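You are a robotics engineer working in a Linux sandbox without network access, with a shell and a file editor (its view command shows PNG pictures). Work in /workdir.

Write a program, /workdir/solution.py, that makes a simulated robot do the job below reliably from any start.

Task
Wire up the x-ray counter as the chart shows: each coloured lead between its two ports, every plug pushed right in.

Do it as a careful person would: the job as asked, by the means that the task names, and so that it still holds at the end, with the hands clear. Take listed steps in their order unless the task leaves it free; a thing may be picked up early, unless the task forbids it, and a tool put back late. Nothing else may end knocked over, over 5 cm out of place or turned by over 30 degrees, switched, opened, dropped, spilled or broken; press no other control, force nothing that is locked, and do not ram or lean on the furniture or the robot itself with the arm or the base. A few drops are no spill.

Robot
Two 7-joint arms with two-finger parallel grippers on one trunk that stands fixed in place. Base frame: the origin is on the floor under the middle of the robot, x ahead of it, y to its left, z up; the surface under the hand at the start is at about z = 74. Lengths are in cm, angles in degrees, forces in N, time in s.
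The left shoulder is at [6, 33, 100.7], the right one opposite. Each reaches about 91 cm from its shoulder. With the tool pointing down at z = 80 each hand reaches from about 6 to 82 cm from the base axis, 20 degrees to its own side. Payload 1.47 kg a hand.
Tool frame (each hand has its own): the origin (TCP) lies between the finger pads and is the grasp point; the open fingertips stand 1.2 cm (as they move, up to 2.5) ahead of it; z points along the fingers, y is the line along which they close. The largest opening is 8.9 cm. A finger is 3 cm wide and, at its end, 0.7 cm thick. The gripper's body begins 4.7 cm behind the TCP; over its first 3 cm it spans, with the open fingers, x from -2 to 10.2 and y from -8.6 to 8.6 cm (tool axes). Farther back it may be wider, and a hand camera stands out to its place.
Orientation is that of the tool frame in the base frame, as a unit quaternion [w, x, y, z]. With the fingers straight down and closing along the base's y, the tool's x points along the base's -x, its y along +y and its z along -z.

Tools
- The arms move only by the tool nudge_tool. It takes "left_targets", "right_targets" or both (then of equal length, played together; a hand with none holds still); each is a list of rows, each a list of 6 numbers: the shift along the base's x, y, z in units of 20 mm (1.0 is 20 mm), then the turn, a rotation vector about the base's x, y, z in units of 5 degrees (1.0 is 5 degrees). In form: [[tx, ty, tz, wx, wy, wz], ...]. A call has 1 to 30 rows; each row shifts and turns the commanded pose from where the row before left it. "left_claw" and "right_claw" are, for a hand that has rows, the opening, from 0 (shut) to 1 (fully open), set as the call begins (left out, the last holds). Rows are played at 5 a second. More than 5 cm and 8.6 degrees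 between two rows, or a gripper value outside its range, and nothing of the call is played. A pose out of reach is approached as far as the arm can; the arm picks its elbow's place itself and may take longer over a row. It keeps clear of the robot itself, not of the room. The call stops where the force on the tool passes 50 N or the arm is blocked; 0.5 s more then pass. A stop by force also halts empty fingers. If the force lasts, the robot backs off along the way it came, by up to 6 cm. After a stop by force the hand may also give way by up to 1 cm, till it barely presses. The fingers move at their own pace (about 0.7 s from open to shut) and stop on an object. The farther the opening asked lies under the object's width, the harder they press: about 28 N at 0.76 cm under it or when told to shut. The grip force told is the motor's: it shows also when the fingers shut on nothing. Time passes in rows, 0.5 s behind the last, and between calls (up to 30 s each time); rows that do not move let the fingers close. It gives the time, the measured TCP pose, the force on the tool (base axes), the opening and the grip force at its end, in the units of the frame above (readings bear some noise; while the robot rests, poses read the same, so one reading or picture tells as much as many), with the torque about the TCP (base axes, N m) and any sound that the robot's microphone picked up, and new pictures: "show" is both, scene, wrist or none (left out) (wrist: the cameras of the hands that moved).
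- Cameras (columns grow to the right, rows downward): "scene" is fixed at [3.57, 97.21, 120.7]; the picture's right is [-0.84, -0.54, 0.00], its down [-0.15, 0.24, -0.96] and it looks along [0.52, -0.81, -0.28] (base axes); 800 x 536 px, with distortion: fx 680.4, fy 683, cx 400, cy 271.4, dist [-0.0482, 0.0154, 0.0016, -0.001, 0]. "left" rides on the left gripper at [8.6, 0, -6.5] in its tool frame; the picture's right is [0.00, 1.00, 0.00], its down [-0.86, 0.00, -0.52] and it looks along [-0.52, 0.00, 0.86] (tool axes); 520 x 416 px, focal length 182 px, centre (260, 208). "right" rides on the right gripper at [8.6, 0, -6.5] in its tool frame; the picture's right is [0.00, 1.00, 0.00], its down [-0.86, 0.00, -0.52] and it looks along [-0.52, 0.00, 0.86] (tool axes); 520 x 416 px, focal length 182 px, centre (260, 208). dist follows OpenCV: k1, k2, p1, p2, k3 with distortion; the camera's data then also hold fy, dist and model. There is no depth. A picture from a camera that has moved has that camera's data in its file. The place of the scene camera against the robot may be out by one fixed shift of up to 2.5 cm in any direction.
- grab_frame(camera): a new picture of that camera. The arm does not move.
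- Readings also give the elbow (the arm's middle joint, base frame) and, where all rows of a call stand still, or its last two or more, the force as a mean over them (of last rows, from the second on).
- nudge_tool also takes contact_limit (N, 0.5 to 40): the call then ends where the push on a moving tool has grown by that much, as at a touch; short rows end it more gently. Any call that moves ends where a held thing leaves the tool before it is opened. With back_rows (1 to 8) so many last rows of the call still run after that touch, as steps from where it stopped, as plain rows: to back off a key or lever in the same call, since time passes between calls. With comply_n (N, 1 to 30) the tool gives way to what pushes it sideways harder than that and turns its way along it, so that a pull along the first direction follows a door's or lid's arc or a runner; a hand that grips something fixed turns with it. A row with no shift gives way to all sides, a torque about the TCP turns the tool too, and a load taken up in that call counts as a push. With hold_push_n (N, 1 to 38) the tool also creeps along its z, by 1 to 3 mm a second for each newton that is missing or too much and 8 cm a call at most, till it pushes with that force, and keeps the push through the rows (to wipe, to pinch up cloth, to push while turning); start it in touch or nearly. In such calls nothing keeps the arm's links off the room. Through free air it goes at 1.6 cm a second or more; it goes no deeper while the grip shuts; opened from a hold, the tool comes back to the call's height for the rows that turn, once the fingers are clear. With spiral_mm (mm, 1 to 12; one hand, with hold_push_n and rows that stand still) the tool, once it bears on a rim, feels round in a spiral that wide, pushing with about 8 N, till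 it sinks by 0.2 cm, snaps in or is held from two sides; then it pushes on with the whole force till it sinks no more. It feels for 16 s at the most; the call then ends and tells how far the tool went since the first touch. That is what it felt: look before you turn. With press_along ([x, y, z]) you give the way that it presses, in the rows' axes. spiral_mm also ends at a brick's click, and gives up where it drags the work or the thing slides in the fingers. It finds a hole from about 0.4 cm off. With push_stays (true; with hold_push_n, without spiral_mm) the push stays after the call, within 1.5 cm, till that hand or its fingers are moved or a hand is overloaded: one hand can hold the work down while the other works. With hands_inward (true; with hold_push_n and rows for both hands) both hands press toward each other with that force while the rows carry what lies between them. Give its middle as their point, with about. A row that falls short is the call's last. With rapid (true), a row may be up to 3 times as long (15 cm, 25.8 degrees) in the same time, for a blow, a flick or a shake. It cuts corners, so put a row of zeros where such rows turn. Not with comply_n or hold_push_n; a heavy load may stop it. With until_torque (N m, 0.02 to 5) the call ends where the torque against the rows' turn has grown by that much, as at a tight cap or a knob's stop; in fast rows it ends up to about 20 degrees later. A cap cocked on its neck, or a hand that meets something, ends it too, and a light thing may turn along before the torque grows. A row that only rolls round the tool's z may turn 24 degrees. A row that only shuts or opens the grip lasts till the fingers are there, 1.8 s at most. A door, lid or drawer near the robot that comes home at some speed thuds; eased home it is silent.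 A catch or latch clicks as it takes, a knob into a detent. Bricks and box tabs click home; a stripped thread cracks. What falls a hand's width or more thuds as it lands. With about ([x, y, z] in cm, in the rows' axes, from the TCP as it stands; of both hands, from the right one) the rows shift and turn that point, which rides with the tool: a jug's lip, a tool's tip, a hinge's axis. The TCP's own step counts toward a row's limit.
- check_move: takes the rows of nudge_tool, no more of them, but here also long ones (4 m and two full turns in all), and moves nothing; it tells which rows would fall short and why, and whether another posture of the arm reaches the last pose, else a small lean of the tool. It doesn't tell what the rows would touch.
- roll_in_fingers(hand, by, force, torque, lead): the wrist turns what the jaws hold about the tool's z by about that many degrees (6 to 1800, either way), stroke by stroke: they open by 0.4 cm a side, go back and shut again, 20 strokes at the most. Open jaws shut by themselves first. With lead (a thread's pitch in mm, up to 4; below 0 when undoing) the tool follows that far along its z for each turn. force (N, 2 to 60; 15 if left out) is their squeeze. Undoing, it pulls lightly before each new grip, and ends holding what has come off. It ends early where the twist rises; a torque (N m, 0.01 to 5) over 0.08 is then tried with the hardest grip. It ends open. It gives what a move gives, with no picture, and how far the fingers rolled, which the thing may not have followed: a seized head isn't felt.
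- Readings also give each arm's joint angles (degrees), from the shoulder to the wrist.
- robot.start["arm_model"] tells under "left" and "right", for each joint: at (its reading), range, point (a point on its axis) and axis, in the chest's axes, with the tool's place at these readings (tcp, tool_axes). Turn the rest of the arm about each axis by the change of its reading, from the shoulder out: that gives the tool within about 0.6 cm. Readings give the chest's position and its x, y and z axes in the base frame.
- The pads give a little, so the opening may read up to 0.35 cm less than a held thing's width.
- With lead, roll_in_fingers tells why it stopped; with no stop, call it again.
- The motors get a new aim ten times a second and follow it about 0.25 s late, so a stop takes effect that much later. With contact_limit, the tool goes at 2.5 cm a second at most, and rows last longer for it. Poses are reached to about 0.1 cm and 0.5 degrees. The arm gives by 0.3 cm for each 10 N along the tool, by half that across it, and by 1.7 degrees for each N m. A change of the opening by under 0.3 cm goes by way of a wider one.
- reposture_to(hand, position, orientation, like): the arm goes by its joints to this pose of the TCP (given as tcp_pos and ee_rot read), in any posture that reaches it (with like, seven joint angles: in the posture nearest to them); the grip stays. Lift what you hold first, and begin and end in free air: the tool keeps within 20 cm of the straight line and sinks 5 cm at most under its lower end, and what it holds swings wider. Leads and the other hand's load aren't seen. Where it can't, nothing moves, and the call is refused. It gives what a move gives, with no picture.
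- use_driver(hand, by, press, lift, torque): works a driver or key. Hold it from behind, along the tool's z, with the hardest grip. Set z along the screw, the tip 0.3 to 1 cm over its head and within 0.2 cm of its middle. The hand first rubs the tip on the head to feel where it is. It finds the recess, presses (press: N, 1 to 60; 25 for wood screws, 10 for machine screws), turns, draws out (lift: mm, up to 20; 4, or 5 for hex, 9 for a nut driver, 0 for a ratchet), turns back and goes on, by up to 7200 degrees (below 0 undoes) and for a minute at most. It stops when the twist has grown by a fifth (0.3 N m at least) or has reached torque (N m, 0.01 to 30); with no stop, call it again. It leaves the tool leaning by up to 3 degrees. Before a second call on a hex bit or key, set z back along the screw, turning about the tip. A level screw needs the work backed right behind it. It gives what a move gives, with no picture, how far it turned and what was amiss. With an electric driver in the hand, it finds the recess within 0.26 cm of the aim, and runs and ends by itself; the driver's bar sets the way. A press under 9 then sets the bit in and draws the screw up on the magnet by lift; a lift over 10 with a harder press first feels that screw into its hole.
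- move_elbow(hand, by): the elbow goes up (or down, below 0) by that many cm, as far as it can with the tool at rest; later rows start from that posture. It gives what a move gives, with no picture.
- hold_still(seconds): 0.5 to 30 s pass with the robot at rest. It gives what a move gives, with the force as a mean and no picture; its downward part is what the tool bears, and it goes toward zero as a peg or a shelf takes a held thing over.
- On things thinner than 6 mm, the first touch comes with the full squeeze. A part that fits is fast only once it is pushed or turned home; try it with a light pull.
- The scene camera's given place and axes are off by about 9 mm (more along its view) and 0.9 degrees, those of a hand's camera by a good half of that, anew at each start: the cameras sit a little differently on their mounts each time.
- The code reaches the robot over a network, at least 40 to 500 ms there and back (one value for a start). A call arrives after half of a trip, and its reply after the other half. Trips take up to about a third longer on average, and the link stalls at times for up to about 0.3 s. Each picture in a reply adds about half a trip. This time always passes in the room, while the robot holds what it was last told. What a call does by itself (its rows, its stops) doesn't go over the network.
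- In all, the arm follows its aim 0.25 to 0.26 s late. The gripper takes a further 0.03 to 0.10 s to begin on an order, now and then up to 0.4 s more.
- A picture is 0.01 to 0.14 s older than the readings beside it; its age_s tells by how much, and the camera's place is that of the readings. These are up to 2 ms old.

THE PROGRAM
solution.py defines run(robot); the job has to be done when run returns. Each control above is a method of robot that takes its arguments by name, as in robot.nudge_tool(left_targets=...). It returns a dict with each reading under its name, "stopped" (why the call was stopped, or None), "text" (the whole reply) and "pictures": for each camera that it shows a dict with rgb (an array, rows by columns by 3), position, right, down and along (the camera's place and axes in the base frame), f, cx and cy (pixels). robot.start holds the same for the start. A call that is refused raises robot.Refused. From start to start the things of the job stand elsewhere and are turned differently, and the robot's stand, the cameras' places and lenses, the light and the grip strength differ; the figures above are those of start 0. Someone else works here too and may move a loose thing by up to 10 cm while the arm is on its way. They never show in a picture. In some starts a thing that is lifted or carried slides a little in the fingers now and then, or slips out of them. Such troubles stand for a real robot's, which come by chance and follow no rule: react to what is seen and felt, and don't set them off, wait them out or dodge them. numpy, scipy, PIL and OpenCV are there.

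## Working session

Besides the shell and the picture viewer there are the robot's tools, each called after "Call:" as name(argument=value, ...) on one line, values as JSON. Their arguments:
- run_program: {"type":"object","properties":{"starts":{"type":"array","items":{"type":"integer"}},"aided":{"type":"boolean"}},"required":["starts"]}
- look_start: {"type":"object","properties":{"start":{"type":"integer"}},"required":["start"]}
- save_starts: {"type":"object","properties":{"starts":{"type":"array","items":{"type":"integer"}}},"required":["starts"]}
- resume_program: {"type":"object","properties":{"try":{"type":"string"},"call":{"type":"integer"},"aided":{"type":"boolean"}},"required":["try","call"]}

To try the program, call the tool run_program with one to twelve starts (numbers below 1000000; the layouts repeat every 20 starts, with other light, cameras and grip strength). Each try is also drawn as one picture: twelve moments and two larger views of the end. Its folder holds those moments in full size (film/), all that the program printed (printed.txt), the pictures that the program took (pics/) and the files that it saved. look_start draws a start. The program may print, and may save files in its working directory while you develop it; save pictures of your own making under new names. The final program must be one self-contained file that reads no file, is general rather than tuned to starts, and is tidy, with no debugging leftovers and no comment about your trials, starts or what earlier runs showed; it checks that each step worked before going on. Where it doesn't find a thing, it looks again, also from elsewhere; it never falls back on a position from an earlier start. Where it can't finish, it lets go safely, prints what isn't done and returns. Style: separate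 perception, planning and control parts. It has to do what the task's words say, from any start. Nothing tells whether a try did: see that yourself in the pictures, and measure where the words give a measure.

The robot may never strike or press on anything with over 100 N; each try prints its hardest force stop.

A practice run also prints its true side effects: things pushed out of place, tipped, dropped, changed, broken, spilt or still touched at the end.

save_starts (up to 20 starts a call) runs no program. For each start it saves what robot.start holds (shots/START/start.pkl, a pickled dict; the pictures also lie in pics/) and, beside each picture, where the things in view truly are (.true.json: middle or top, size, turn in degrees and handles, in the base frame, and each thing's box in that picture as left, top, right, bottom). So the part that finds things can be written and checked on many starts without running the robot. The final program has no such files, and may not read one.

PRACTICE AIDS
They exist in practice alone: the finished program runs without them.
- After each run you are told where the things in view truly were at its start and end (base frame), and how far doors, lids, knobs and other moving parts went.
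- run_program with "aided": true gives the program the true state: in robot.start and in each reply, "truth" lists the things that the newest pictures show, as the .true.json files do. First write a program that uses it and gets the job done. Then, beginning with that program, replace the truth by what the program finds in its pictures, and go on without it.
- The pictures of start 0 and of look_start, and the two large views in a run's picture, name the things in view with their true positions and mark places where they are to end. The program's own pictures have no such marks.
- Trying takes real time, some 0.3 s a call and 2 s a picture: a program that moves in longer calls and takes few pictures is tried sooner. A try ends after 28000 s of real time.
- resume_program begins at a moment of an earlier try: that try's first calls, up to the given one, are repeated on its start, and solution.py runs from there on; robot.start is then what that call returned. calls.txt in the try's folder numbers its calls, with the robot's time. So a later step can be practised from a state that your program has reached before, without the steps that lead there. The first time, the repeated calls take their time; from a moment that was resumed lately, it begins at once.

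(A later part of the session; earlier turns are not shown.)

View /workdir/tmp/a.png

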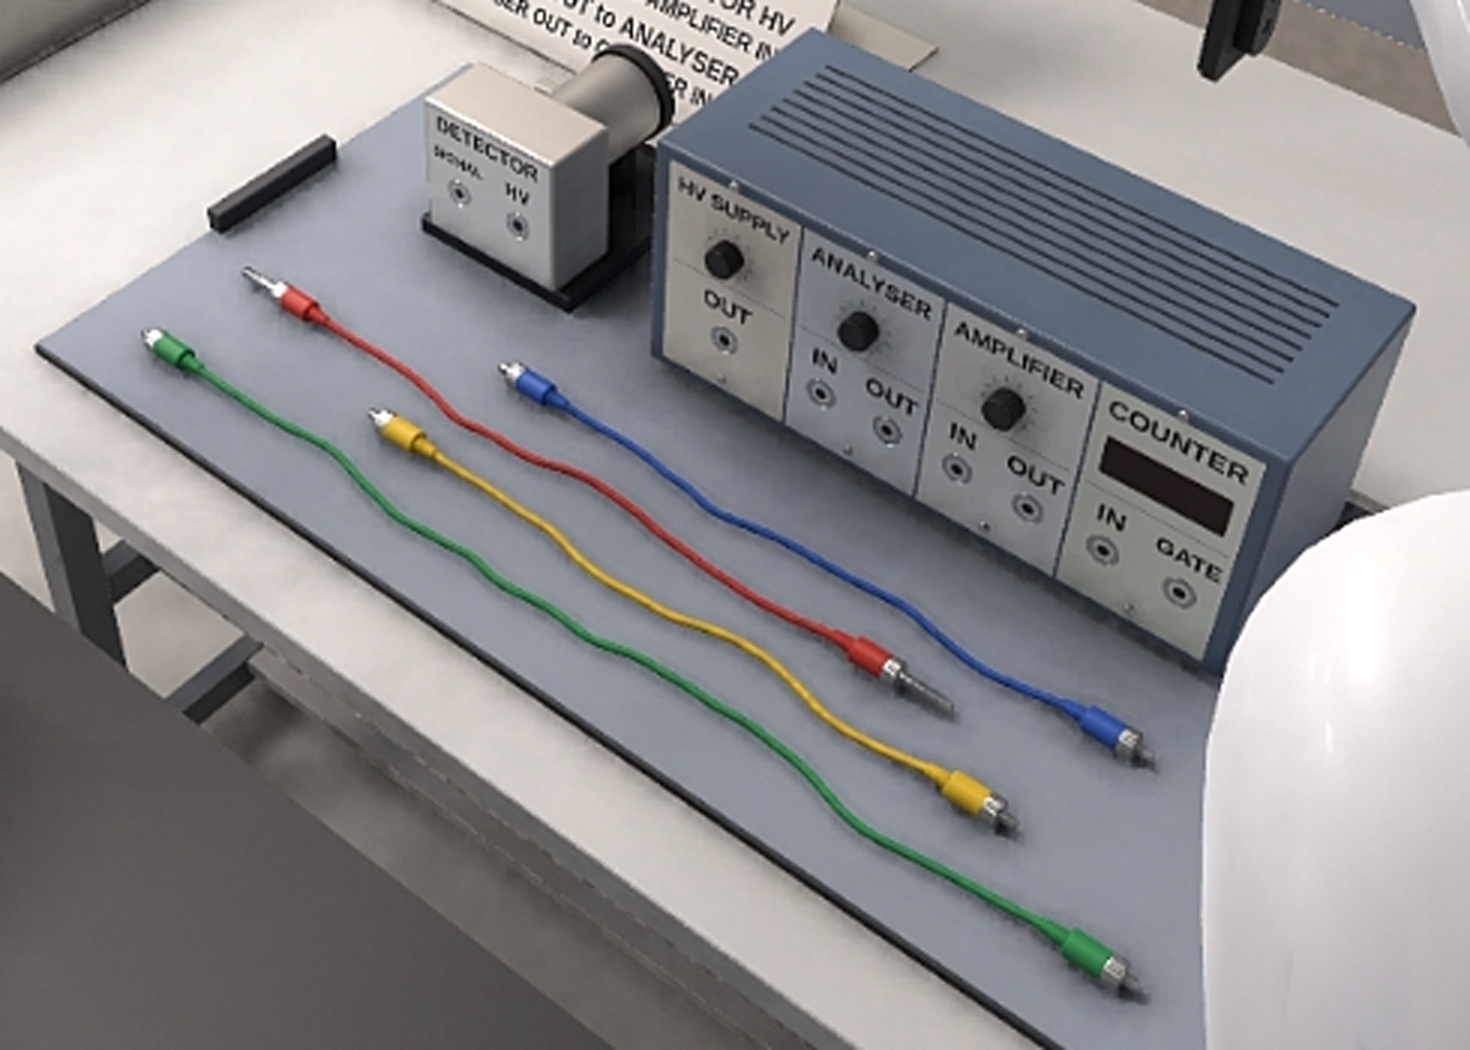

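```bash
cd /workdir; cat > tmp/t1.py <<'E'
import json,pickle,numpy as np
for s in range(8,20):
    T={}
    for c in ['scene','left','right']:
        for t in json.load(open(f'shots/{s}/pics/000_{c}.true.json'))['things']:
            T[(t['name'],tuple(t['centre']))]=t
    T=list(T.values())
    d=pickle.load(open(f'shots/{s}/start.pkl','rb'))
    cr=[t for t in T if t['name']=='module crate'][0]
    b=cr
    g=sorted([t for t in T if t['name']=='green plug'],key=lambda t:t['centre'][1])
    v=np.array(g[1]['centre'][:2])-np.array(g[0]['centre'][:2])
    a=np.arctan2(-v[0],v[1])
    R=np.array([[np.cos(a),np.sin(a)],[-np.sin(a),np.cos(a)]])
    print(s,b['centre'],b['yaw'],round(np.degrees(a),1),d['left_tcp_pos'],d['right_tcp_pos'], set(t['name'] for t in T)-{'counter board','module crate','point detector'}-{c+' '+k for c in ['red','green','blue','yellow'] for k in ['plug','lead']})
    print('    ',' '.join(t['name'][:1]+str(np.round(R@(np.array(t['centre'][:2])-b['centre'][:2])+[9.4,-9],1)) for t in sorted(T,key=lambda t:(t['name'],t['centre'][1])) if 'lead' not in t['name'] and t is not b))
E
python3 tmp/t1.py; python3 -c "
import pickle,numpy as np,cv2
ims=[]
for s in [2,4,5,13]:
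    d=pickle.load(open(f'shots/{s}/start.pkl','rb'))
    ims.append(np.hstack([d['pictures'][c]['rgb'][:,:,::-1] for c in ['right','left']]))
cv2.imwrite('tmp/a.png',np.vstack([np.hstack(ims[:2]),np.hstack(ims[2:])]))
"
```

```text
8 [55.4, -7.0, 82.8] -88.0 1.7 [36.25, 14.86, 117.93] [34.85, -17.82, 117.61] set()
     b[ -3.1 -24.3] b[-3.1 12.3] g[-14.1 -29.8] g[-14.1  29.7] p[10. 21.] r[ -6.8 -14.3] r[-6.8 28.3] y[-10.5 -21.3] y[-10.5  15.2]
9 [60.4, 2.4, 82.8] -89.0 0.8 [32.58, 21.72, 115.49] [38.03, -9.35, 115.13] set()
     b[ -3.  -24.3] b[-3.  12.3] g[-14.2 -29.8] g[-14.2  29.7] r[ -6.8 -14.3] r[-6.8 28.3] y[-10.5 -21.3] y[-10.5  15.3]
10 [50.9, -7.0, 82.8] -90.0 -0.0 [36.49, 14.22, 116.78] [36.92, -13.02, 114.88] set()
     b[ -3.1 -24.3] b[-3.1 12.3] c[0. 0.] g[-14.2 -29.8] g[-14.2  29.8] p[10. 21.] r[ -6.8 -14.3] r[-6.8 28.3] y[-10.5 -21.3] y[-10.5  15.3]
11 [60.7, -7.7, 82.8] -90.0 -0.2 [36.98, 12.9, 109.63] [35.61, -16.35, 110.28] set()
     b[ -3.1 -24.3] b[-3.2 12.3] c[-0. -0.] g[-14.2 -29.8] g[-14.2  29.7] p[10. 21.] r[ -6.8 -14.4] r[-6.8 28.2] y[-10.5 -21.4] y[-10.6  15.2]
12 [50.9, -7.0, 82.8] -90.0 -0.0 [37.2, 12.24, 118.04] [36.24, -14.81, 109.53] set()
     b[ -3.1 -24.3] b[-3.1 12.3] c[0. 0.] g[-14.2 -29.8] g[-14.2  29.8] p[10. 21.] r[ -6.8 -14.3] r[-6.8 28.3] y[-10.5 -21.3] y[-10.5  15.3]
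13 [55.9, -12.0, 82.8] -90.0 -0.0 [37.16, 12.41, 115.34] [32.37, -22.05, 114.6] set()
     b[ -3.1 -24.3] b[-3.1 12.3] c[0. 0.] g[-14.2 -29.8] g[-14.2  29.8] p[10. 21.] r[ -6.8 -14.3] r[-6.8 28.3] y[-10.5 -21.3] y[-10.5  15.3]
14 [50.8, -7.5, 82.8] -89.0 0.7 [35.66, 16.21, 115.29] [36.77, -13.51, 117.29] set()
     b[ -3.2 -24.3] b[-3.2 12.3] c[0. 0.] g[-14.2 -29.7] g[-14.2  29.9] p[10.  21.1] r[ -6.9 -14.2] r[-6.8 28.4] y[-10.5 -21.2] y[-10.5  15.3]
15 [50.9, -7.0, 82.8] -90.0 -0.0 [36.57, 13.97, 115.61] [36.25, -14.8, 117.36] set()
     b[ -3.1 -24.3] b[-3.1 12.3] c[0. 0.] g[-14.2 -29.8] g[-14.2  29.8] p[10. 21.] r[ -6.8 -14.3] r[-6.8 28.3] y[-10.5 -21.3] y[-10.5  15.3]
16 [60.4, -2.5, 82.8] -90.0 0.4 [33.28, 20.64, 118.47] [37.66, -10.76, 111.94] set()
     b[ -3.  -24.2] b[-3.1 12.3] c[0.1 0.1] g[-14.1 -29.7] g[-14.1  29.8] r[ -6.7 -14.3] r[-6.7 28.3] y[-10.5 -21.3] y[-10.4  15.3]
17 [55.9, -2.0, 82.8] -90.0 -0.0 [34.84, 17.89, 114.66] [38.22, -8.53, 118.9] set()
     b[ -3.1 -24.3] b[-3.1 12.3] c[0. 0.] g[-14.2 -29.8] g[-14.2  29.8] p[10. 21.] r[ -6.8 -14.3] r[-6.8 28.3] y[-10.5 -21.3] y[-10.5  15.3]
18 [50.9, -12.0, 82.8] -90.0 -0.0 [37.58, 10.94, 113.42] [37.24, -27.47, 113.4] set()
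     b[ -3.1 -24.3] b[-3.1 12.3] c[0. 0.] g[-14.2 -29.8] g[-14.2  29.8] p[10. 21.] r[ -6.8 -14.3] r[-6.8 28.3] y[-10.5 -21.3] y[-10.5  15.3]
19 [55.9, -2.0, 82.8] -90.0 -0.0 [34.76, 18.07, 117.68] [37.95, -9.66, 110.45] set()
     b[ -3.1 -24.3] b[-3.1 12.3] c[0. 0.] g[-14.2 -29.8] g[-14.2  29.8] p[10. 21.] r[ -6.8 -14.3] r[-6.8 28.3] y[-10.5 -21.3] y[-10.5  15.3]
```

View /workdir/tmp/a.png

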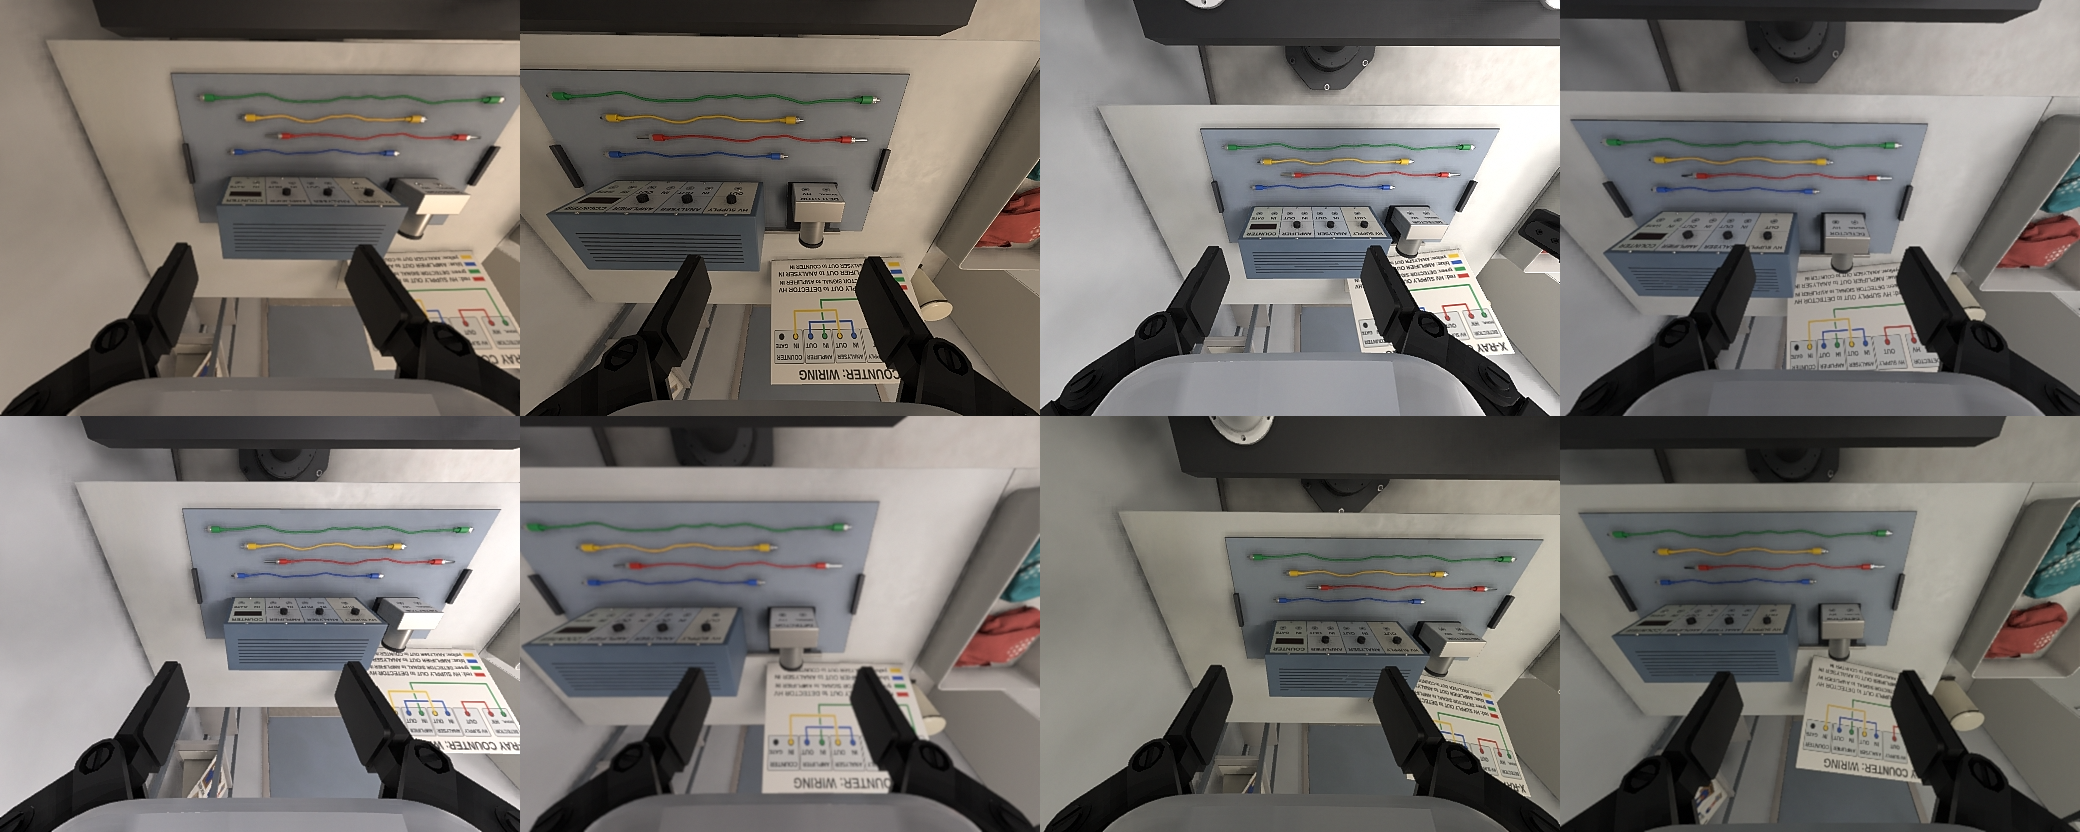

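```bash
mkdir -p /workdir/dev && cd /workdir && cat > dev/base.py <<'E'
import pickle, time
import numpy as np, cv2
from scipy.spatial.transform import Rotation as Rot

def q2R(q): return Rot.from_quat([q[1],q[2],q[3],q[0]]).as_matrix()
def R2q(R):
    q=Rot.from_matrix(R).as_quat(); return [float(q[3]),float(q[0]),float(q[1]),float(q[2])]
DOWN=np.diag([-1.,1,-1])
def toolR(yaw,tilt,roll=0):
    return Rot.from_euler('z',yaw,degrees=True).as_matrix()@Rot.from_euler('x',roll,degrees=True).as_matrix()@Rot.from_euler('y',-tilt,degrees=True).as_matrix()@DOWN
class Bot:
    def __init__(s,robot):
        s.r=robot; s.last=robot.start; s.log=[]; s.n=0
    def pose(s,h): return np.array(s.last[h+'_tcp_pos'],float), q2R(s.last[h+'_ee_rot'])
    def rows(s,h,p,R,step=4.0,ang=8.0,n=None):
        p0,R0=s.pose(h); d=np.array(p)-p0; w=Rot.from_matrix(R@R0.T).as_rotvec(degrees=True)
        n=n or int(max(1,np.ceil(np.linalg.norm(d)/step),np.ceil(np.linalg.norm(w)/ang)))
        return [list(map(float,np.r_[d/n/2,w/n/5]))]*n
    def nudge(s,h,rows,claw=None,**k):
        a={h+'_targets':rows}
        if claw is not None: a[h+'_claw']=claw
        t=time.time()
        s.last=s.r.nudge_tool(**a,**k)
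        s.show(h)
        return s.last
    def show(s,h,tag=''):
        l=s.last
        print(tag,h,'t',l['clock'],'p',l[h+'_tcp_pos'],'F',l[h+'_ft_force'],'M',l[h+'_moment'],'w',l[h+'_gripper_width'],l[h+'_gripper_force'],'J',l[h+'_joint angles'],'stop',l['stopped'])
    def go(s,h,p,R,claw=None,step=4.0,ang=8.0,**k):
        rows=s.rows(h,p,R,step,ang)
        for i in range(0,len(rows),30):
            s.nudge(h,rows[i:i+30],claw,**k)
        return s.last
    def pic(s,cam,name):
        o=s.r.grab_frame(camera=cam)
        d={k:v for k,v in o.items()}
        if 'left_tcp_pos' not in d: d['last']={k:v for k,v in s.last.items() if k!='pictures'}
        pickle.dump(d,open(f'{name}.pkl','wb'))
        return o
E
cat > dev/e1.py <<'E'
def run(robot):
    b=Bot(robot)
    t=time.time()
    T=robot.start['truth']
    print(type(T), str(T)[:300])
    # start 3: board at 46.5, 2.0
    bx,by=46.5,2.0
    b.go('right',[36,-30,105],toolR(0,0))
    print(b.last['text']); print(b.last.keys())
    b.go('left',[bx-6,by+21,88],toolR(0,20))
    o=b.pic('left','a0'); print(o.keys(), o['text'])
    b.go('left',[bx-1,by+21,83],toolR(0,20)); b.pic('left','a1'); b.pic('scene','s1')
    b.go('left',[bx-3,by+3,83],toolR(0,20)); b.pic('left','a2')
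    b.go('left',[bx-3,by-7,83],toolR(0,20)); b.pic('left','a3')
    b.go('left',[bx-3,by-17,83],toolR(0,20)); b.pic('left','a4')
    b.go('left',[bx-8,by-7,90],toolR(0,20)); b.pic('left','a5')
    b.go('left',[bx-8,by+12,95],toolR(0,0))
    b.go('left',[bx-10.5,by+15,95],toolR(90,0))
    b.go('left',[bx-10.5,by+15,82],toolR(90,0),claw=0.4); b.pic('left','a6')
    b.go('left',[bx-10.5,by+18,79],toolR(90,-25)); b.pic('left','a7')
    b.go('left',[bx-6.8,by+31,85],toolR(90,-25))
    b.go('left',[bx-6.8,by+31,79],toolR(90,-25)); b.pic('left','a8')
    b.go('left',[bx-8,by+12,100],toolR(90,0))
    b.go('left',[bx-8,by+8,100],toolR(0,0),claw=0.16)
    b.go('right',[bx-8,by-16,103],toolR(0,0))
    b.go('right',[bx-8,by-12,112],toolR(90,0))
    b.pic('right','g0');b.pic('scene','s2'); b.pic('left','a9')
    print('real',time.time()-t)
E
cat dev/base.py dev/e1.py > solution.py
```

```text
(no output)
```

Call:
run_program(starts=[3], aided=true)

```text
start 3: the program ran to its end; ended at 37 s after 30 calls; force stops 0; side effects: none; picture: runs/002_start3/film.png
truly, at the start (base frame, cm): red lead middle [39.7, 9.0, 75.1]; red plug middle [39.7, 30.3, 75.5], turned 0.0 degrees; red plug middle [39.7, -12.3, 75.5], turned 0.0 degrees; green lead middle [32.3, 2.0, 75.1]; green plug middle [32.3, 31.8, 75.5], turned 1.0 degrees; green plug middle [32.3, -27.8, 75.5], turned 0.0 degrees; blue lead middle [43.4, -4.0, 75.1]; blue plug middle [43.4, 14.3, 75.5], turned 0.0 degrees; blue plug middle [43.4, -22.3, 75.5], turned 0.0 degrees; yellow lead middle [36.0, -1.0, 75.1]; yellow plug middle [36.0, 17.3, 75.5], turned 180.0 degrees; yellow plug middle [36.0, -19.3, 75.5], turned 0.0 degrees; module crate middle [55.9, -7.0, 82.8], turned -90.0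 degrees; counter board middle [46.5, 2.0, 75.4], turned -90.0 degrees; point detector middle [56.5, 23.0, 80.1], turned -90.0 degrees
truly, at the end (base frame, cm): red lead middle [39.7, 9.0, 75.1]; red plug middle [39.7, 30.3, 75.5], turned 0.0 degrees; red plug middle [39.7, -12.3, 75.5], turned 0.0 degrees; green lead middle [32.3, 2.0, 75.1]; green plug middle [32.3, 31.8, 75.5], turned 1.0 degrees; green plug middle [32.3, -27.8, 75.5], turned 0.0 degrees; blue lead middle [43.4, -4.0, 75.1]; blue plug middle [43.4, 14.3, 75.5], turned 0.0 degrees; blue plug middle [43.4, -22.3, 75.5], turned 0.0 degrees; yellow lead middle [36.0, -1.0, 75.1]; yellow plug middle [36.0, 17.3, 75.5], turned 180.0 degrees; yellow plug middle [36.0, -19.3, 75.5], turned 0.0 degrees; counter board middle [46.5, 2.0, 75.4], turned -90.0 degrees; point detector middle [56.5, 23.0, 80.1], turned -90.0 degrees; module crate middle [55.9, -7.0, 82.8], turned -90.0 degrees
, 'truth', 'pictures'])
 left t 3.8 p [40.63, 22.96, 88.11] F [0.4, -0.2, -0.1] M [0.03, -0.03, 0.0] w 8.89 0.0 J [59.9, -32.8, -45.6, 159.4, -52.6, 36.1, -123.2] stop None
dict_keys(['stopped', 'text', 'taken', 'truth', 'pictures']) taken
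 left t 5.2 p [45.3, 22.94, 82.88] F [-0.3, -0.4, 0.1] M [0.02, 0.01, 0.04] w 8.89 0.0 J [68.9, -8.7, -59.6, 154.5, -47.5, 14.1, -126.8] stop None
 left t 7.6 p [43.65, 5.07, 83.21] F [0.3, -0.2, 0.3] M [-0.03, 0.0, 0.0] w 8.89 0.0 J [80.4, 7.1, -41.7, 141.1, -24.7, 19.4, -118.3] stop None
 left t 9.4 p [43.24, -4.72, 82.71] F [-0.4, 0.4, -0.9] M [-0.03, 0.01, 0.0] w 8.89 0.0 J [82.9, 19.5, -34.6, 126.7, -11.3, 24.6, -119.1] stop None
 left t 11.1 p [43.64, -15.26, 83.05] F [0.1, -0.2, 0.4] M [0.02, 0.02, -0.01] w 8.89 0.0 J [80.7, 32.7, -27.7, 104.8, -3.6, 34.8, -119.0] stop None
 left t 12.9 p [38.25, -5.14, 89.89] F [0.4, 1.3, 1.2] M [-0.02, 0.01, -0.01] w 8.89 0.1 J [92.4, 4.6, -38.2, 128.8, -22.1, 37.5, -109.1] stop None
 left t 14.9 p [39.13, 14.0, 94.89] F [-0.1, -0.6, -0.6] M [0.03, -0.03, 0.01] w 8.89 0.1 J [82.9, -24.3, -48.4, 135.6, -20.5, 62.5, -133.2] stop None
 left t 18.0 p [35.61, 17.02, 95.19] F [-0.5, -1.1, 0.8] M [0.0, 0.01, 0.0] w 8.89 0.1 J [59.7, -28.6, -28.4, 143.2, -14.4, 63.5, -48.7] stop None
 left t 19.5 p [35.99, 17.16, 82.14] F [0.6, 0.0, 0.0] M [-0.05, -0.02, -0.04] w 3.57 0.1 J [63.0, -11.5, -36.7, 154.1, -11.2, 35.9, -54.1] stop None
 left t 21.3 p [36.04, 19.88, 78.92] F [0.1, -0.3, 0.9] M [0.01, 0.01, -0.01] w 3.57 0.0 J [83.2, -20.0, -74.5, 163.1, 16.7, 18.9, -96.4] stop None
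 left t 23.3 p [39.54, 33.13, 84.96] F [0.3, -0.5, -0.2] M [-0.01, 0.01, 0.0] w 3.57 0.2 J [53.5, -26.2, -68.3, 151.4, 0.5, 44.1, -101.8] stop None
 left t 24.4 p [39.63, 33.04, 79.06] F [0.0, -0.1, -0.7] M [0.01, -0.01, 0.0] w 3.57 0.0 J [76.6, -20.1, -92.0, 152.9, 7.8, 33.3, -111.1] stop None
 left t 27.0 p [38.85, 13.95, 99.92] F [0.3, -0.3, 0.0] M [0.03, -0.02, -0.02] w 3.57 0.0 J [54.2, -19.8, -21.2, 130.0, -7.9, 68.8, -53.1] stop None
 left t 30.1 p [38.43, 9.83, 100.08] F [0.2, -0.1, 0.2] M [-0.02, -0.02, 0.01] w 1.44 0.0 J [70.2, -17.6, -30.9, 126.7, -10.1, 68.8, -135.9] stop None
 right t 31.8 p [38.51, -13.81, 102.78] F [-0.1, -1.2, 0.7] M [-0.01, -0.01, -0.03] w 8.88 0.1 J [56.6, -21.3, -22.2, 126.4, -8.3, 73.7, -141.8] stop None
 right t 35.6 p [38.6, -10.32, 112.36] F [-1.6, 0.0, 0.1] M [-0.03, 0.0, -0.01] w 8.88 0.0 J [161.4, -80.6, -38.4, 97.9, -66.1, 138.2, -175.2] stop None
real 48.553792238235474
```

```bash
cd /workdir; ls runs/002_start3 runs/002_start3/pics | head -80; head -40 runs/002_start3/printed.txt | cut -c1-300; cat runs/002_start3/calls.txt | head -8 | cut -c1-200; python3 -c "
import pickle,numpy as np,cv2
L=lambda n:list(pickle.load(open(f'runs/002_start3/{n}.pkl','rb'))['pictures'].values())[0]['rgb'][:,:,::-1]
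z=lambda i:cv2.resize(i,None,fx=1.6,fy=1.6,interpolation=cv2.INTER_CUBIC)
cv2.imwrite('tmp/a.png',np.vstack([np.hstack([z(L('a1')),z(L('a2'))]),np.hstack([z(L('a3')),z(L('a5'))])]))
cv2.imwrite('tmp/b.png',np.vstack([np.hstack([z(L('a6')),z(L('a7'))]),np.hstack([z(L('a8')),z(L('g0'))])]))
cv2.imwrite('tmp/c.png',np.hstack([L('s1'),L('s2')]))
"
```

```text
runs/002_start3:
a0.pkl
a1.pkl
a2.pkl
a3.pkl
a4.pkl
a5.pkl
a6.pkl
a7.pkl
a8.pkl
a9.pkl
calls.txt
film
film.png
g0.pkl
pics
printed.txt
s1.pkl
s2.pkl
solution.py

runs/002_start3/pics:
000_left.json
000_left.png
000_right.json
000_right.png
000_scene.json
000_scene.png
003_left.json
003_left.png
006_left.json
006_left.png
007_scene.json
007_scene.png
009_left.json
009_left.png
011_left.json
011_left.png
014_left.json
014_left.png
016_left.json
016_left.png
021_left.json
021_left.png
023_left.json
023_left.png
027_left.json
027_left.png
034_right.json
034_right.png
035_scene.json
035_scene.png
036_left.json
036_left.png
<class 'list'> [{'name': 'red lead', 'centre': [39.7, 9.0, 75.1], 'corners': [[39.7, 27.0, 75.5], [39.7, -9.0, 75.5], [39.7, -9.0, 75.5], [39.7, 27.0, 75.5]], 'top_z': 75.5}, {'name': 'red plug', 'centre': [39.7, 30.3, 75.5], 'size': [1.4, 1.4, 7.0], 'yaw': 0.0, 'tilt': 90, 'foot_top_z': [74.8, 76.2
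 right t 1.7 p [35.82, -29.92, 104.98] F [0.1, 0.6, -0.2] M [0.02, 0.0, 0.02] w 8.88 0.1 J [46.9, -42.2, -28.9, 134.0, -18.9, 84.7, -153.6] stop None
clock: 1.7
left_tcp_pos: [35.27, 17.09, 113.25]
left_ee_rot: [0.0, 0.0, 1.0, 0.0]
left_ft_force: [-0.7, 0.1, 0.2]
left_moment: [-0.02, 0.01, -0.02]
left_gripper_width: 8.89
left_gripper_force: 0.1
left_joint angles: [74.8, -33.1, -31.1, 114.3, -16.4, 94.7, -133.3]
left_elbow: [5.37, 45.48, 127.53]
right_tcp_pos: [35.82, -29.92, 104.98]
right_ee_rot: [0.0, 0.0, 1.0, 0.002]
right_ft_force: [0.1, 0.6, -0.2]
right_moment: [0.02, 0.0, 0.02]
right_gripper_width: 8.88
right_gripper_force: 0.1
right_joint angles: [46.9, -42.2, -28.9, 134.0, -18.9, 84.7, -153.6]
right_elbow: [-3.39, -46.67, 125.62]
right joints allow a turn about the tool's z of: [360.0, -90.0]
chest position: [0.01, -0.0, 100.7]
chest axes: [[1.0, 0.0, -0.0001], [0.0, 1.0, 0.0], [0.0001, 0.0, 1.0]]
dict_keys(['stopped', 'text', 'clock', 'left_tcp_pos', 'left_ee_rot', 'left_ft_force', 'left_moment', 'left_gripper_width', 'left_gripper_force', 'left_joint angles', 'left_elbow', 'right_tcp_pos', 'right_ee_rot', 'right_ft_force', 'right_moment', 'right_gripper_width', 'right_gripper_force', 'right
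 left t 3.8 p [40.63, 22.96, 88.11] F [0.4, -0.2, -0.1] M [0.03, -0.03, 0.0] w 8.89 0.0 J [59.9, -32.8, -45.6, 159.4, -52.6, 36.1, -123.2] stop None
dict_keys(['stopped', 'text', 'taken', 'truth', 'pictures']) taken
 left t 5.2 p [45.3, 22.94, 82.88] F [-0.3, -0.4, 0.1] M [0.02, 0.01, 0.04] w 8.89 0.0 J [68.9, -8.7, -59.6, 154.5, -47.5, 14.1, -126.8] stop None
 left t 7.6 p [43.65, 5.07, 83.21] F [0.3, -0.2, 0.3] M [-0.03, 0.0, 0.0] w 8.89 0.0 J [80.4, 7.1, -41.7, 141.1, -24.7, 19.4, -118.3] stop None
 left t 9.4 p [43.24, -4.72, 82.71] F [-0.4, 0.4, -0.9] M [-0.03, 0.01, 0.0] w 8.89 0.0 J [82.9, 19.5, -34.6, 126.7, -11.3, 24.6, -119.1] stop None
 left t 11.1 p [43.64, -15.26, 83.05] F [0.1, -0.2, 0.4] M [0.02, 0.02, -0.01] w 8.89 0.0 J [80.7, 32.7, -27.7, 104.8, -3.6, 34.8, -119.0] stop None
 left t 12.9 p [38.25, -5.14, 89.89] F [0.4, 1.3, 1.2] M [-0.02, 0.01, -0.01] w 8.89 0.1 J [92.4, 4.6, -38.2, 128.8, -22.1, 37.5, -109.1] stop None
 left t 14.9 p [39.13, 14.0, 94.89] F [-0.1, -0.6, -0.6] M [0.03, -0.03, 0.01] w 8.89 0.1 J [82.9, -24.3, -48.4, 135.6, -20.5, 62.5, -133.2] stop None
 left t 18.0 p [35.61, 17.02, 95.19] F [-0.5, -1.1, 0.8] M [0.0, 0.01, 0.0] w 8.89 0.1 J [59.7, -28.6, -28.4, 143.2, -14.4, 63.5, -48.7] stop None
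 left t 19.5 p [35.99, 17.16, 82.14] F [0.6, 0.0, 0.0] M [-0.05, -0.02, -0.04] w 3.57 0.1 J [63.0, -11.5, -36.7, 154.1, -11.2, 35.9, -54.1] stop None
 left t 21.3 p [36.04, 19.88, 78.92] F [0.1, -0.3, 0.9] M [0.01, 0.01, -0.01] w 3.57 0.0 J [83.2, -20.0, -74.5, 163.1, 16.7, 18.9, -96.4] stop None
 left t 23.3 p [39.54, 33.13, 84.96] F [0.3, -0.5, -0.2] M [-0.01, 0.01, 0.0] w 3.57 0.2 J [53.5, -26.2, -68.3, 151.4, 0.5, 44.1, -101.8] stop None
 left t 24.4 p [39.63, 33.04, 79.06] F [0.0, -0.1, -0.7] M [0.01, -0.01, 0.0] w 3.57 0.0 J [76.6, -20.1, -92.0, 152.9, 7.8, 33.3, -111.1] stop None
 left t 27.0 p [38.85, 13.95, 99.92] F [0.3, -0.3, 0.0] M [0.03, -0.02, -0.02] w 3.57 0.0 J [54.2, -19.8, -21.2, 130.0, -7.9, 68.8, -53.1] stop None
 left t 30.1 p [38.43, 9.83, 100.08] F [0.2, -0.1, 0.2] M [-0.02, -0.02, 0.01] w 1.44 0.0 J [70.2, -17.6, -30.9, 126.7, -10.1, 68.8, -135.9] stop None
 right t 31.8 p [38.51, -13.81, 102.78] F [-0.1, -1.2, 0.7] M [-0.01, -0.01, -0.03] w 8.88 0.1 J [56.6, -21.3, -22.2, 126.4, -8.3, 73.7, -141.8] stop None
 right t 35.6 p [38.6, -10.32, 112.36] F [-1.6, 0.0, 0.1] M [-0.03, 0.0, -0.01] w 8.88 0.0 J [161.4, -80.6, -38.4, 97.9, -66.1, 138.2, -175.2] stop None
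1 1.7 s nudge_tool
2 3.8 s nudge_tool
3 4.0 s grab_frame
4 5.2 s nudge_tool
5 5.4 s grab_frame
6 5.7 s grab_frame
7 7.6 s nudge_tool
8 8.0 s grab_frame
```

View /workdir/tmp/a.png

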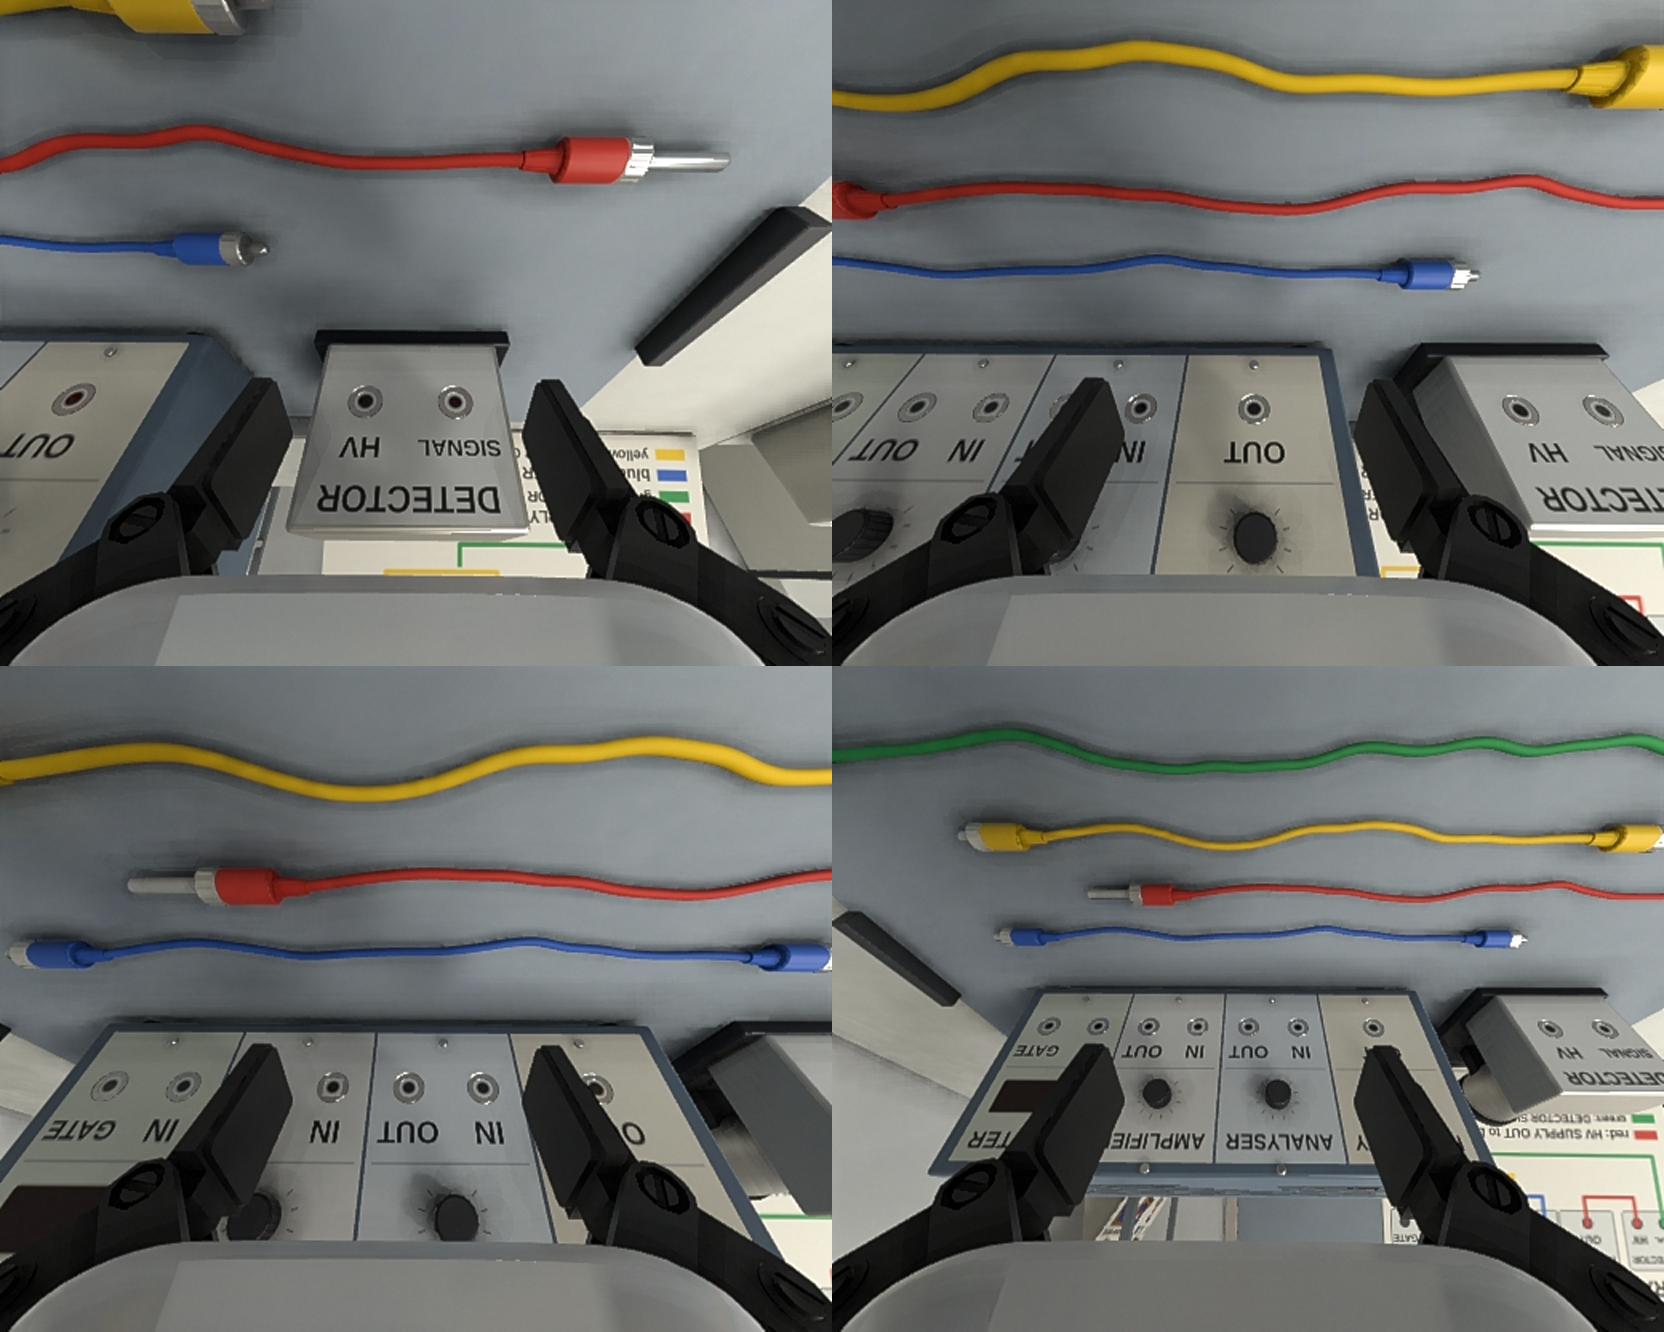

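View /workdir/tmp/b.png

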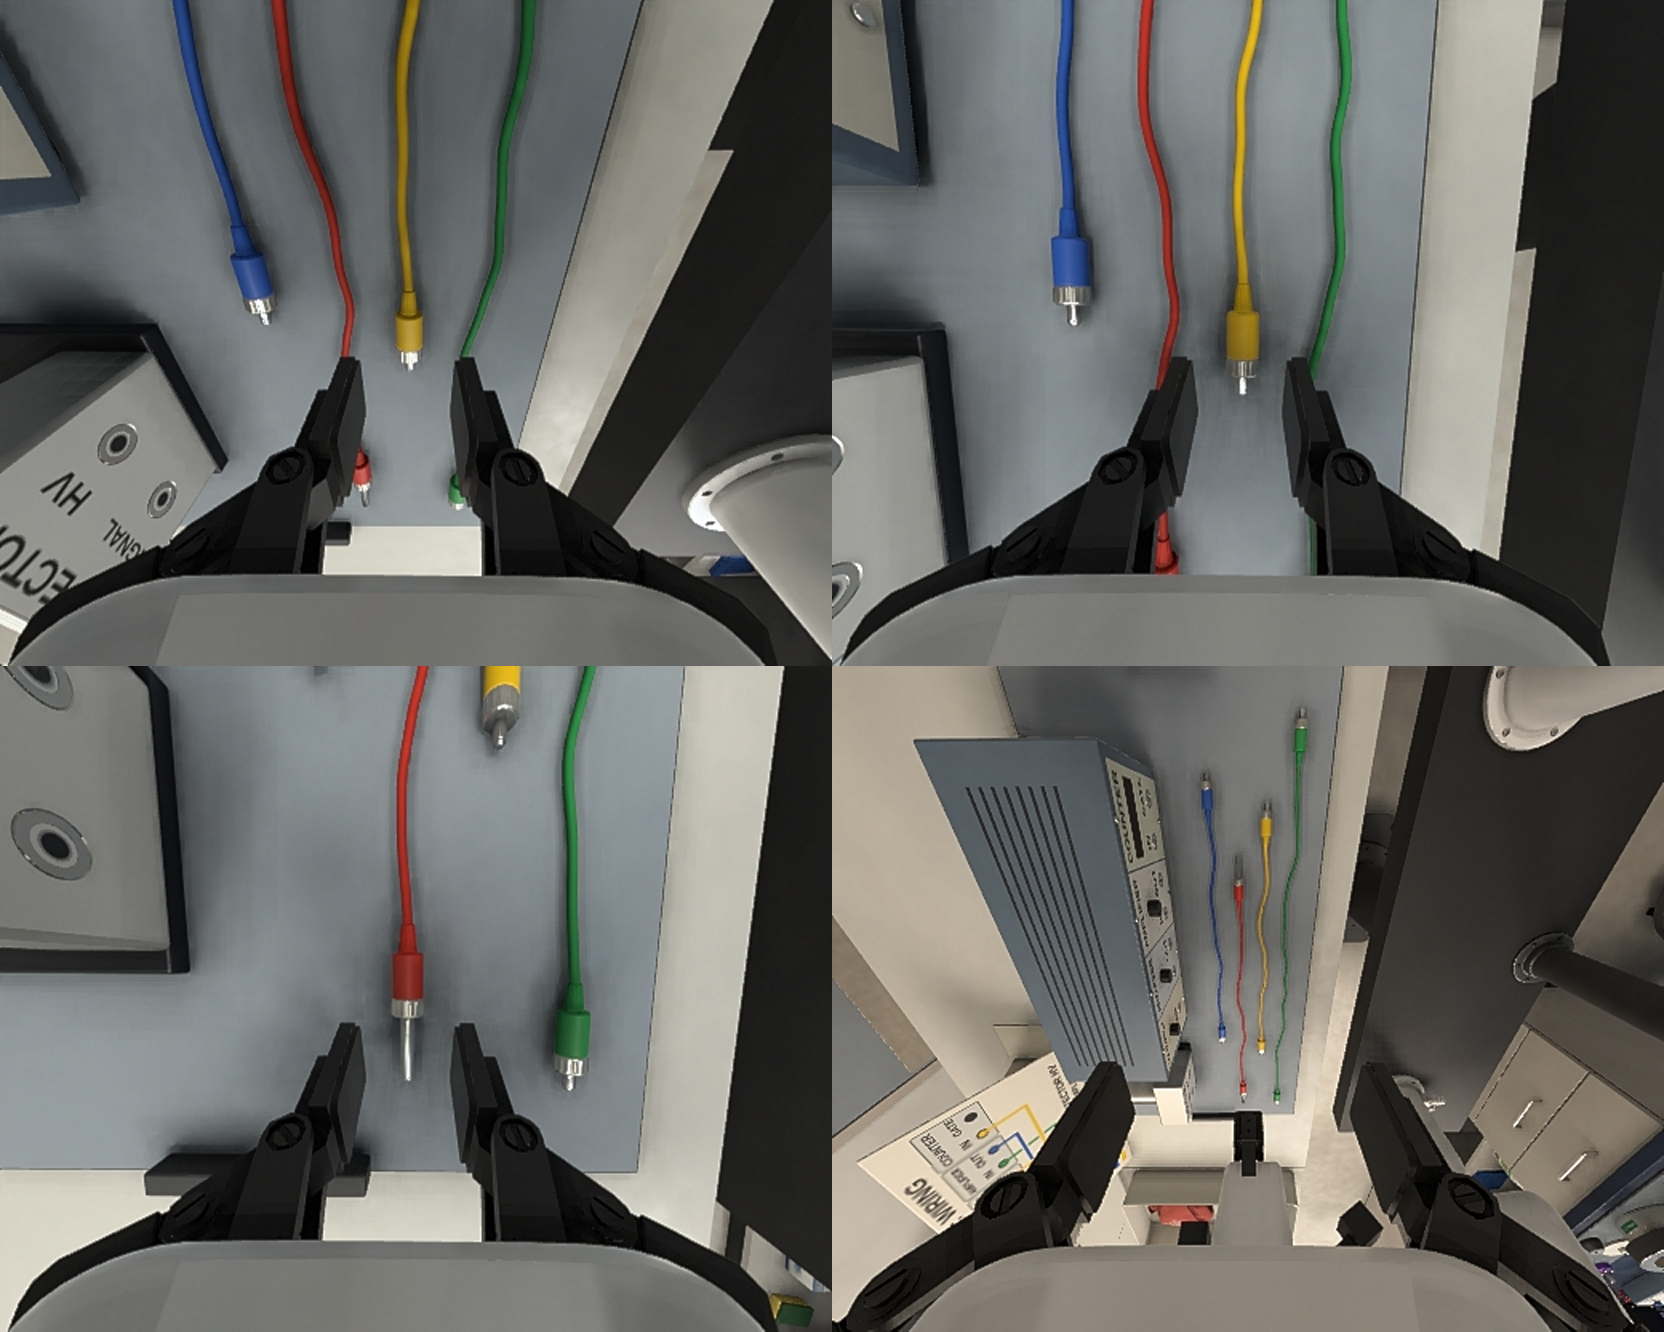

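View /workdir/tmp/c.png

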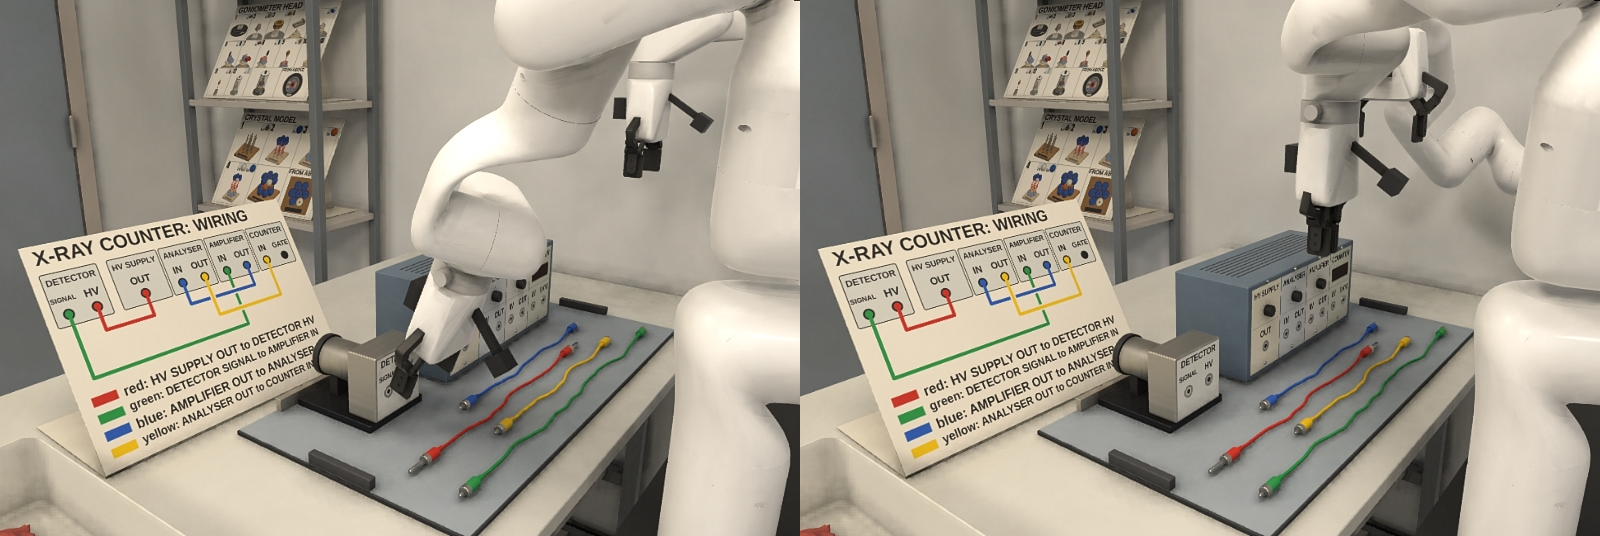

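```bash
cd /workdir; cat > tmp/m1.py <<'E'
import pickle,numpy as np,cv2,sys
sys.path.insert(0,'dev')
from base import *
from scipy.optimize import least_squares
D={n:pickle.load(open(f'runs/002_start3/{n}.pkl','rb')) for n in ['a0','a1','a2','a3','a4','a5','a6','a7','a8']}
print(D['a0']['taken'], D['a0'].keys())
for n,d in D.items():
    p=d['pictures']['left']; l=d['last']
    R=q2R(l['left_ee_rot']); t=np.array(l['left_tcp_pos'])
    C=np.array([p['right'],p['down'],p['along']]).T
    print(n,p['age_s'],np.round(R.T@(p['position']-t),2),np.round((R.T@C).T.ravel(),4))
im=D['a3']['pictures']['left']['rgb'][:,:,::-1]
im2=D['a8']['pictures']['left']['rgb'][:,:,::-1]
im3=D['a7']['pictures']['left']['rgb'][:,:,::-1]
z=lambda i:cv2.resize(i,None,fx=6,fy=6,interpolation=cv2.INTER_CUBIC)
cv2.imwrite('tmp/a.png',np.vstack([z(im[240:300,150:400]),z(np.hstack([im2[150:270,210:300],im2[70:190,0:70],im3[150:270,210:300]]))]))
E
python3 tmp/m1.py
```

```text
 dict_keys(['stopped', 'text', 'taken', 'truth', 'pictures', 'last'])
a0 0.048 [ 8.66 -0.06 -6.33] [-4.000e-04  1.000e+00  1.200e-03 -8.543e-01  3.000e-04 -5.197e-01
 -5.197e-01 -1.100e-03  8.543e-01]
a1 0.047 [ 8.62 -0.02 -6.37] [-2.000e-03  1.000e+00  7.000e-04 -8.541e-01 -1.400e-03 -5.202e-01
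 -5.202e-01 -1.500e-03  8.541e-01]
a2 0.035 [ 8.61  0.02 -6.4 ] [ 2.000e-04  1.000e+00  3.100e-03 -8.554e-01  1.800e-03 -5.181e-01
 -5.181e-01 -2.700e-03  8.554e-01]
a3 0.047 [ 8.73 -0.04 -6.41] [-1.800e-03  1.000e+00  4.600e-03 -8.551e-01  9.000e-04 -5.185e-01
 -5.185e-01 -4.800e-03  8.551e-01]
a4 0.056 [ 8.7  -0.06 -6.38] [-5.000e-04  1.000e+00  2.000e-03 -8.553e-01  8.000e-04 -5.180e-01
 -5.180e-01 -2.100e-03  8.554e-01]
a5 0.044 [ 8.57 -0.07 -6.38] [ 1.100e-03  1.000e+00 -2.700e-03 -8.564e-01 -5.000e-04 -5.164e-01
 -5.163e-01  2.800e-03  8.564e-01]
a6 0.025 [ 8.68 -0.04 -6.38] [ 7.000e-04  1.000e+00  3.400e-03 -8.561e-01  2.300e-03 -5.167e-01
 -5.168e-01 -2.500e-03  8.561e-01]
a7 0.024 [ 8.6  -0.06 -6.37] [-1.000e-04  1.000e+00 -4.000e-04 -8.553e-01 -2.000e-04 -5.182e-01
 -5.182e-01  2.000e-04  8.553e-01]
a8 0.035 [ 8.66 -0.05 -6.36] [-4.000e-04  1.000e+00  1.400e-03 -8.554e-01  4.000e-04 -5.180e-01
 -5.180e-01 -1.500e-03  8.554e-01]
```

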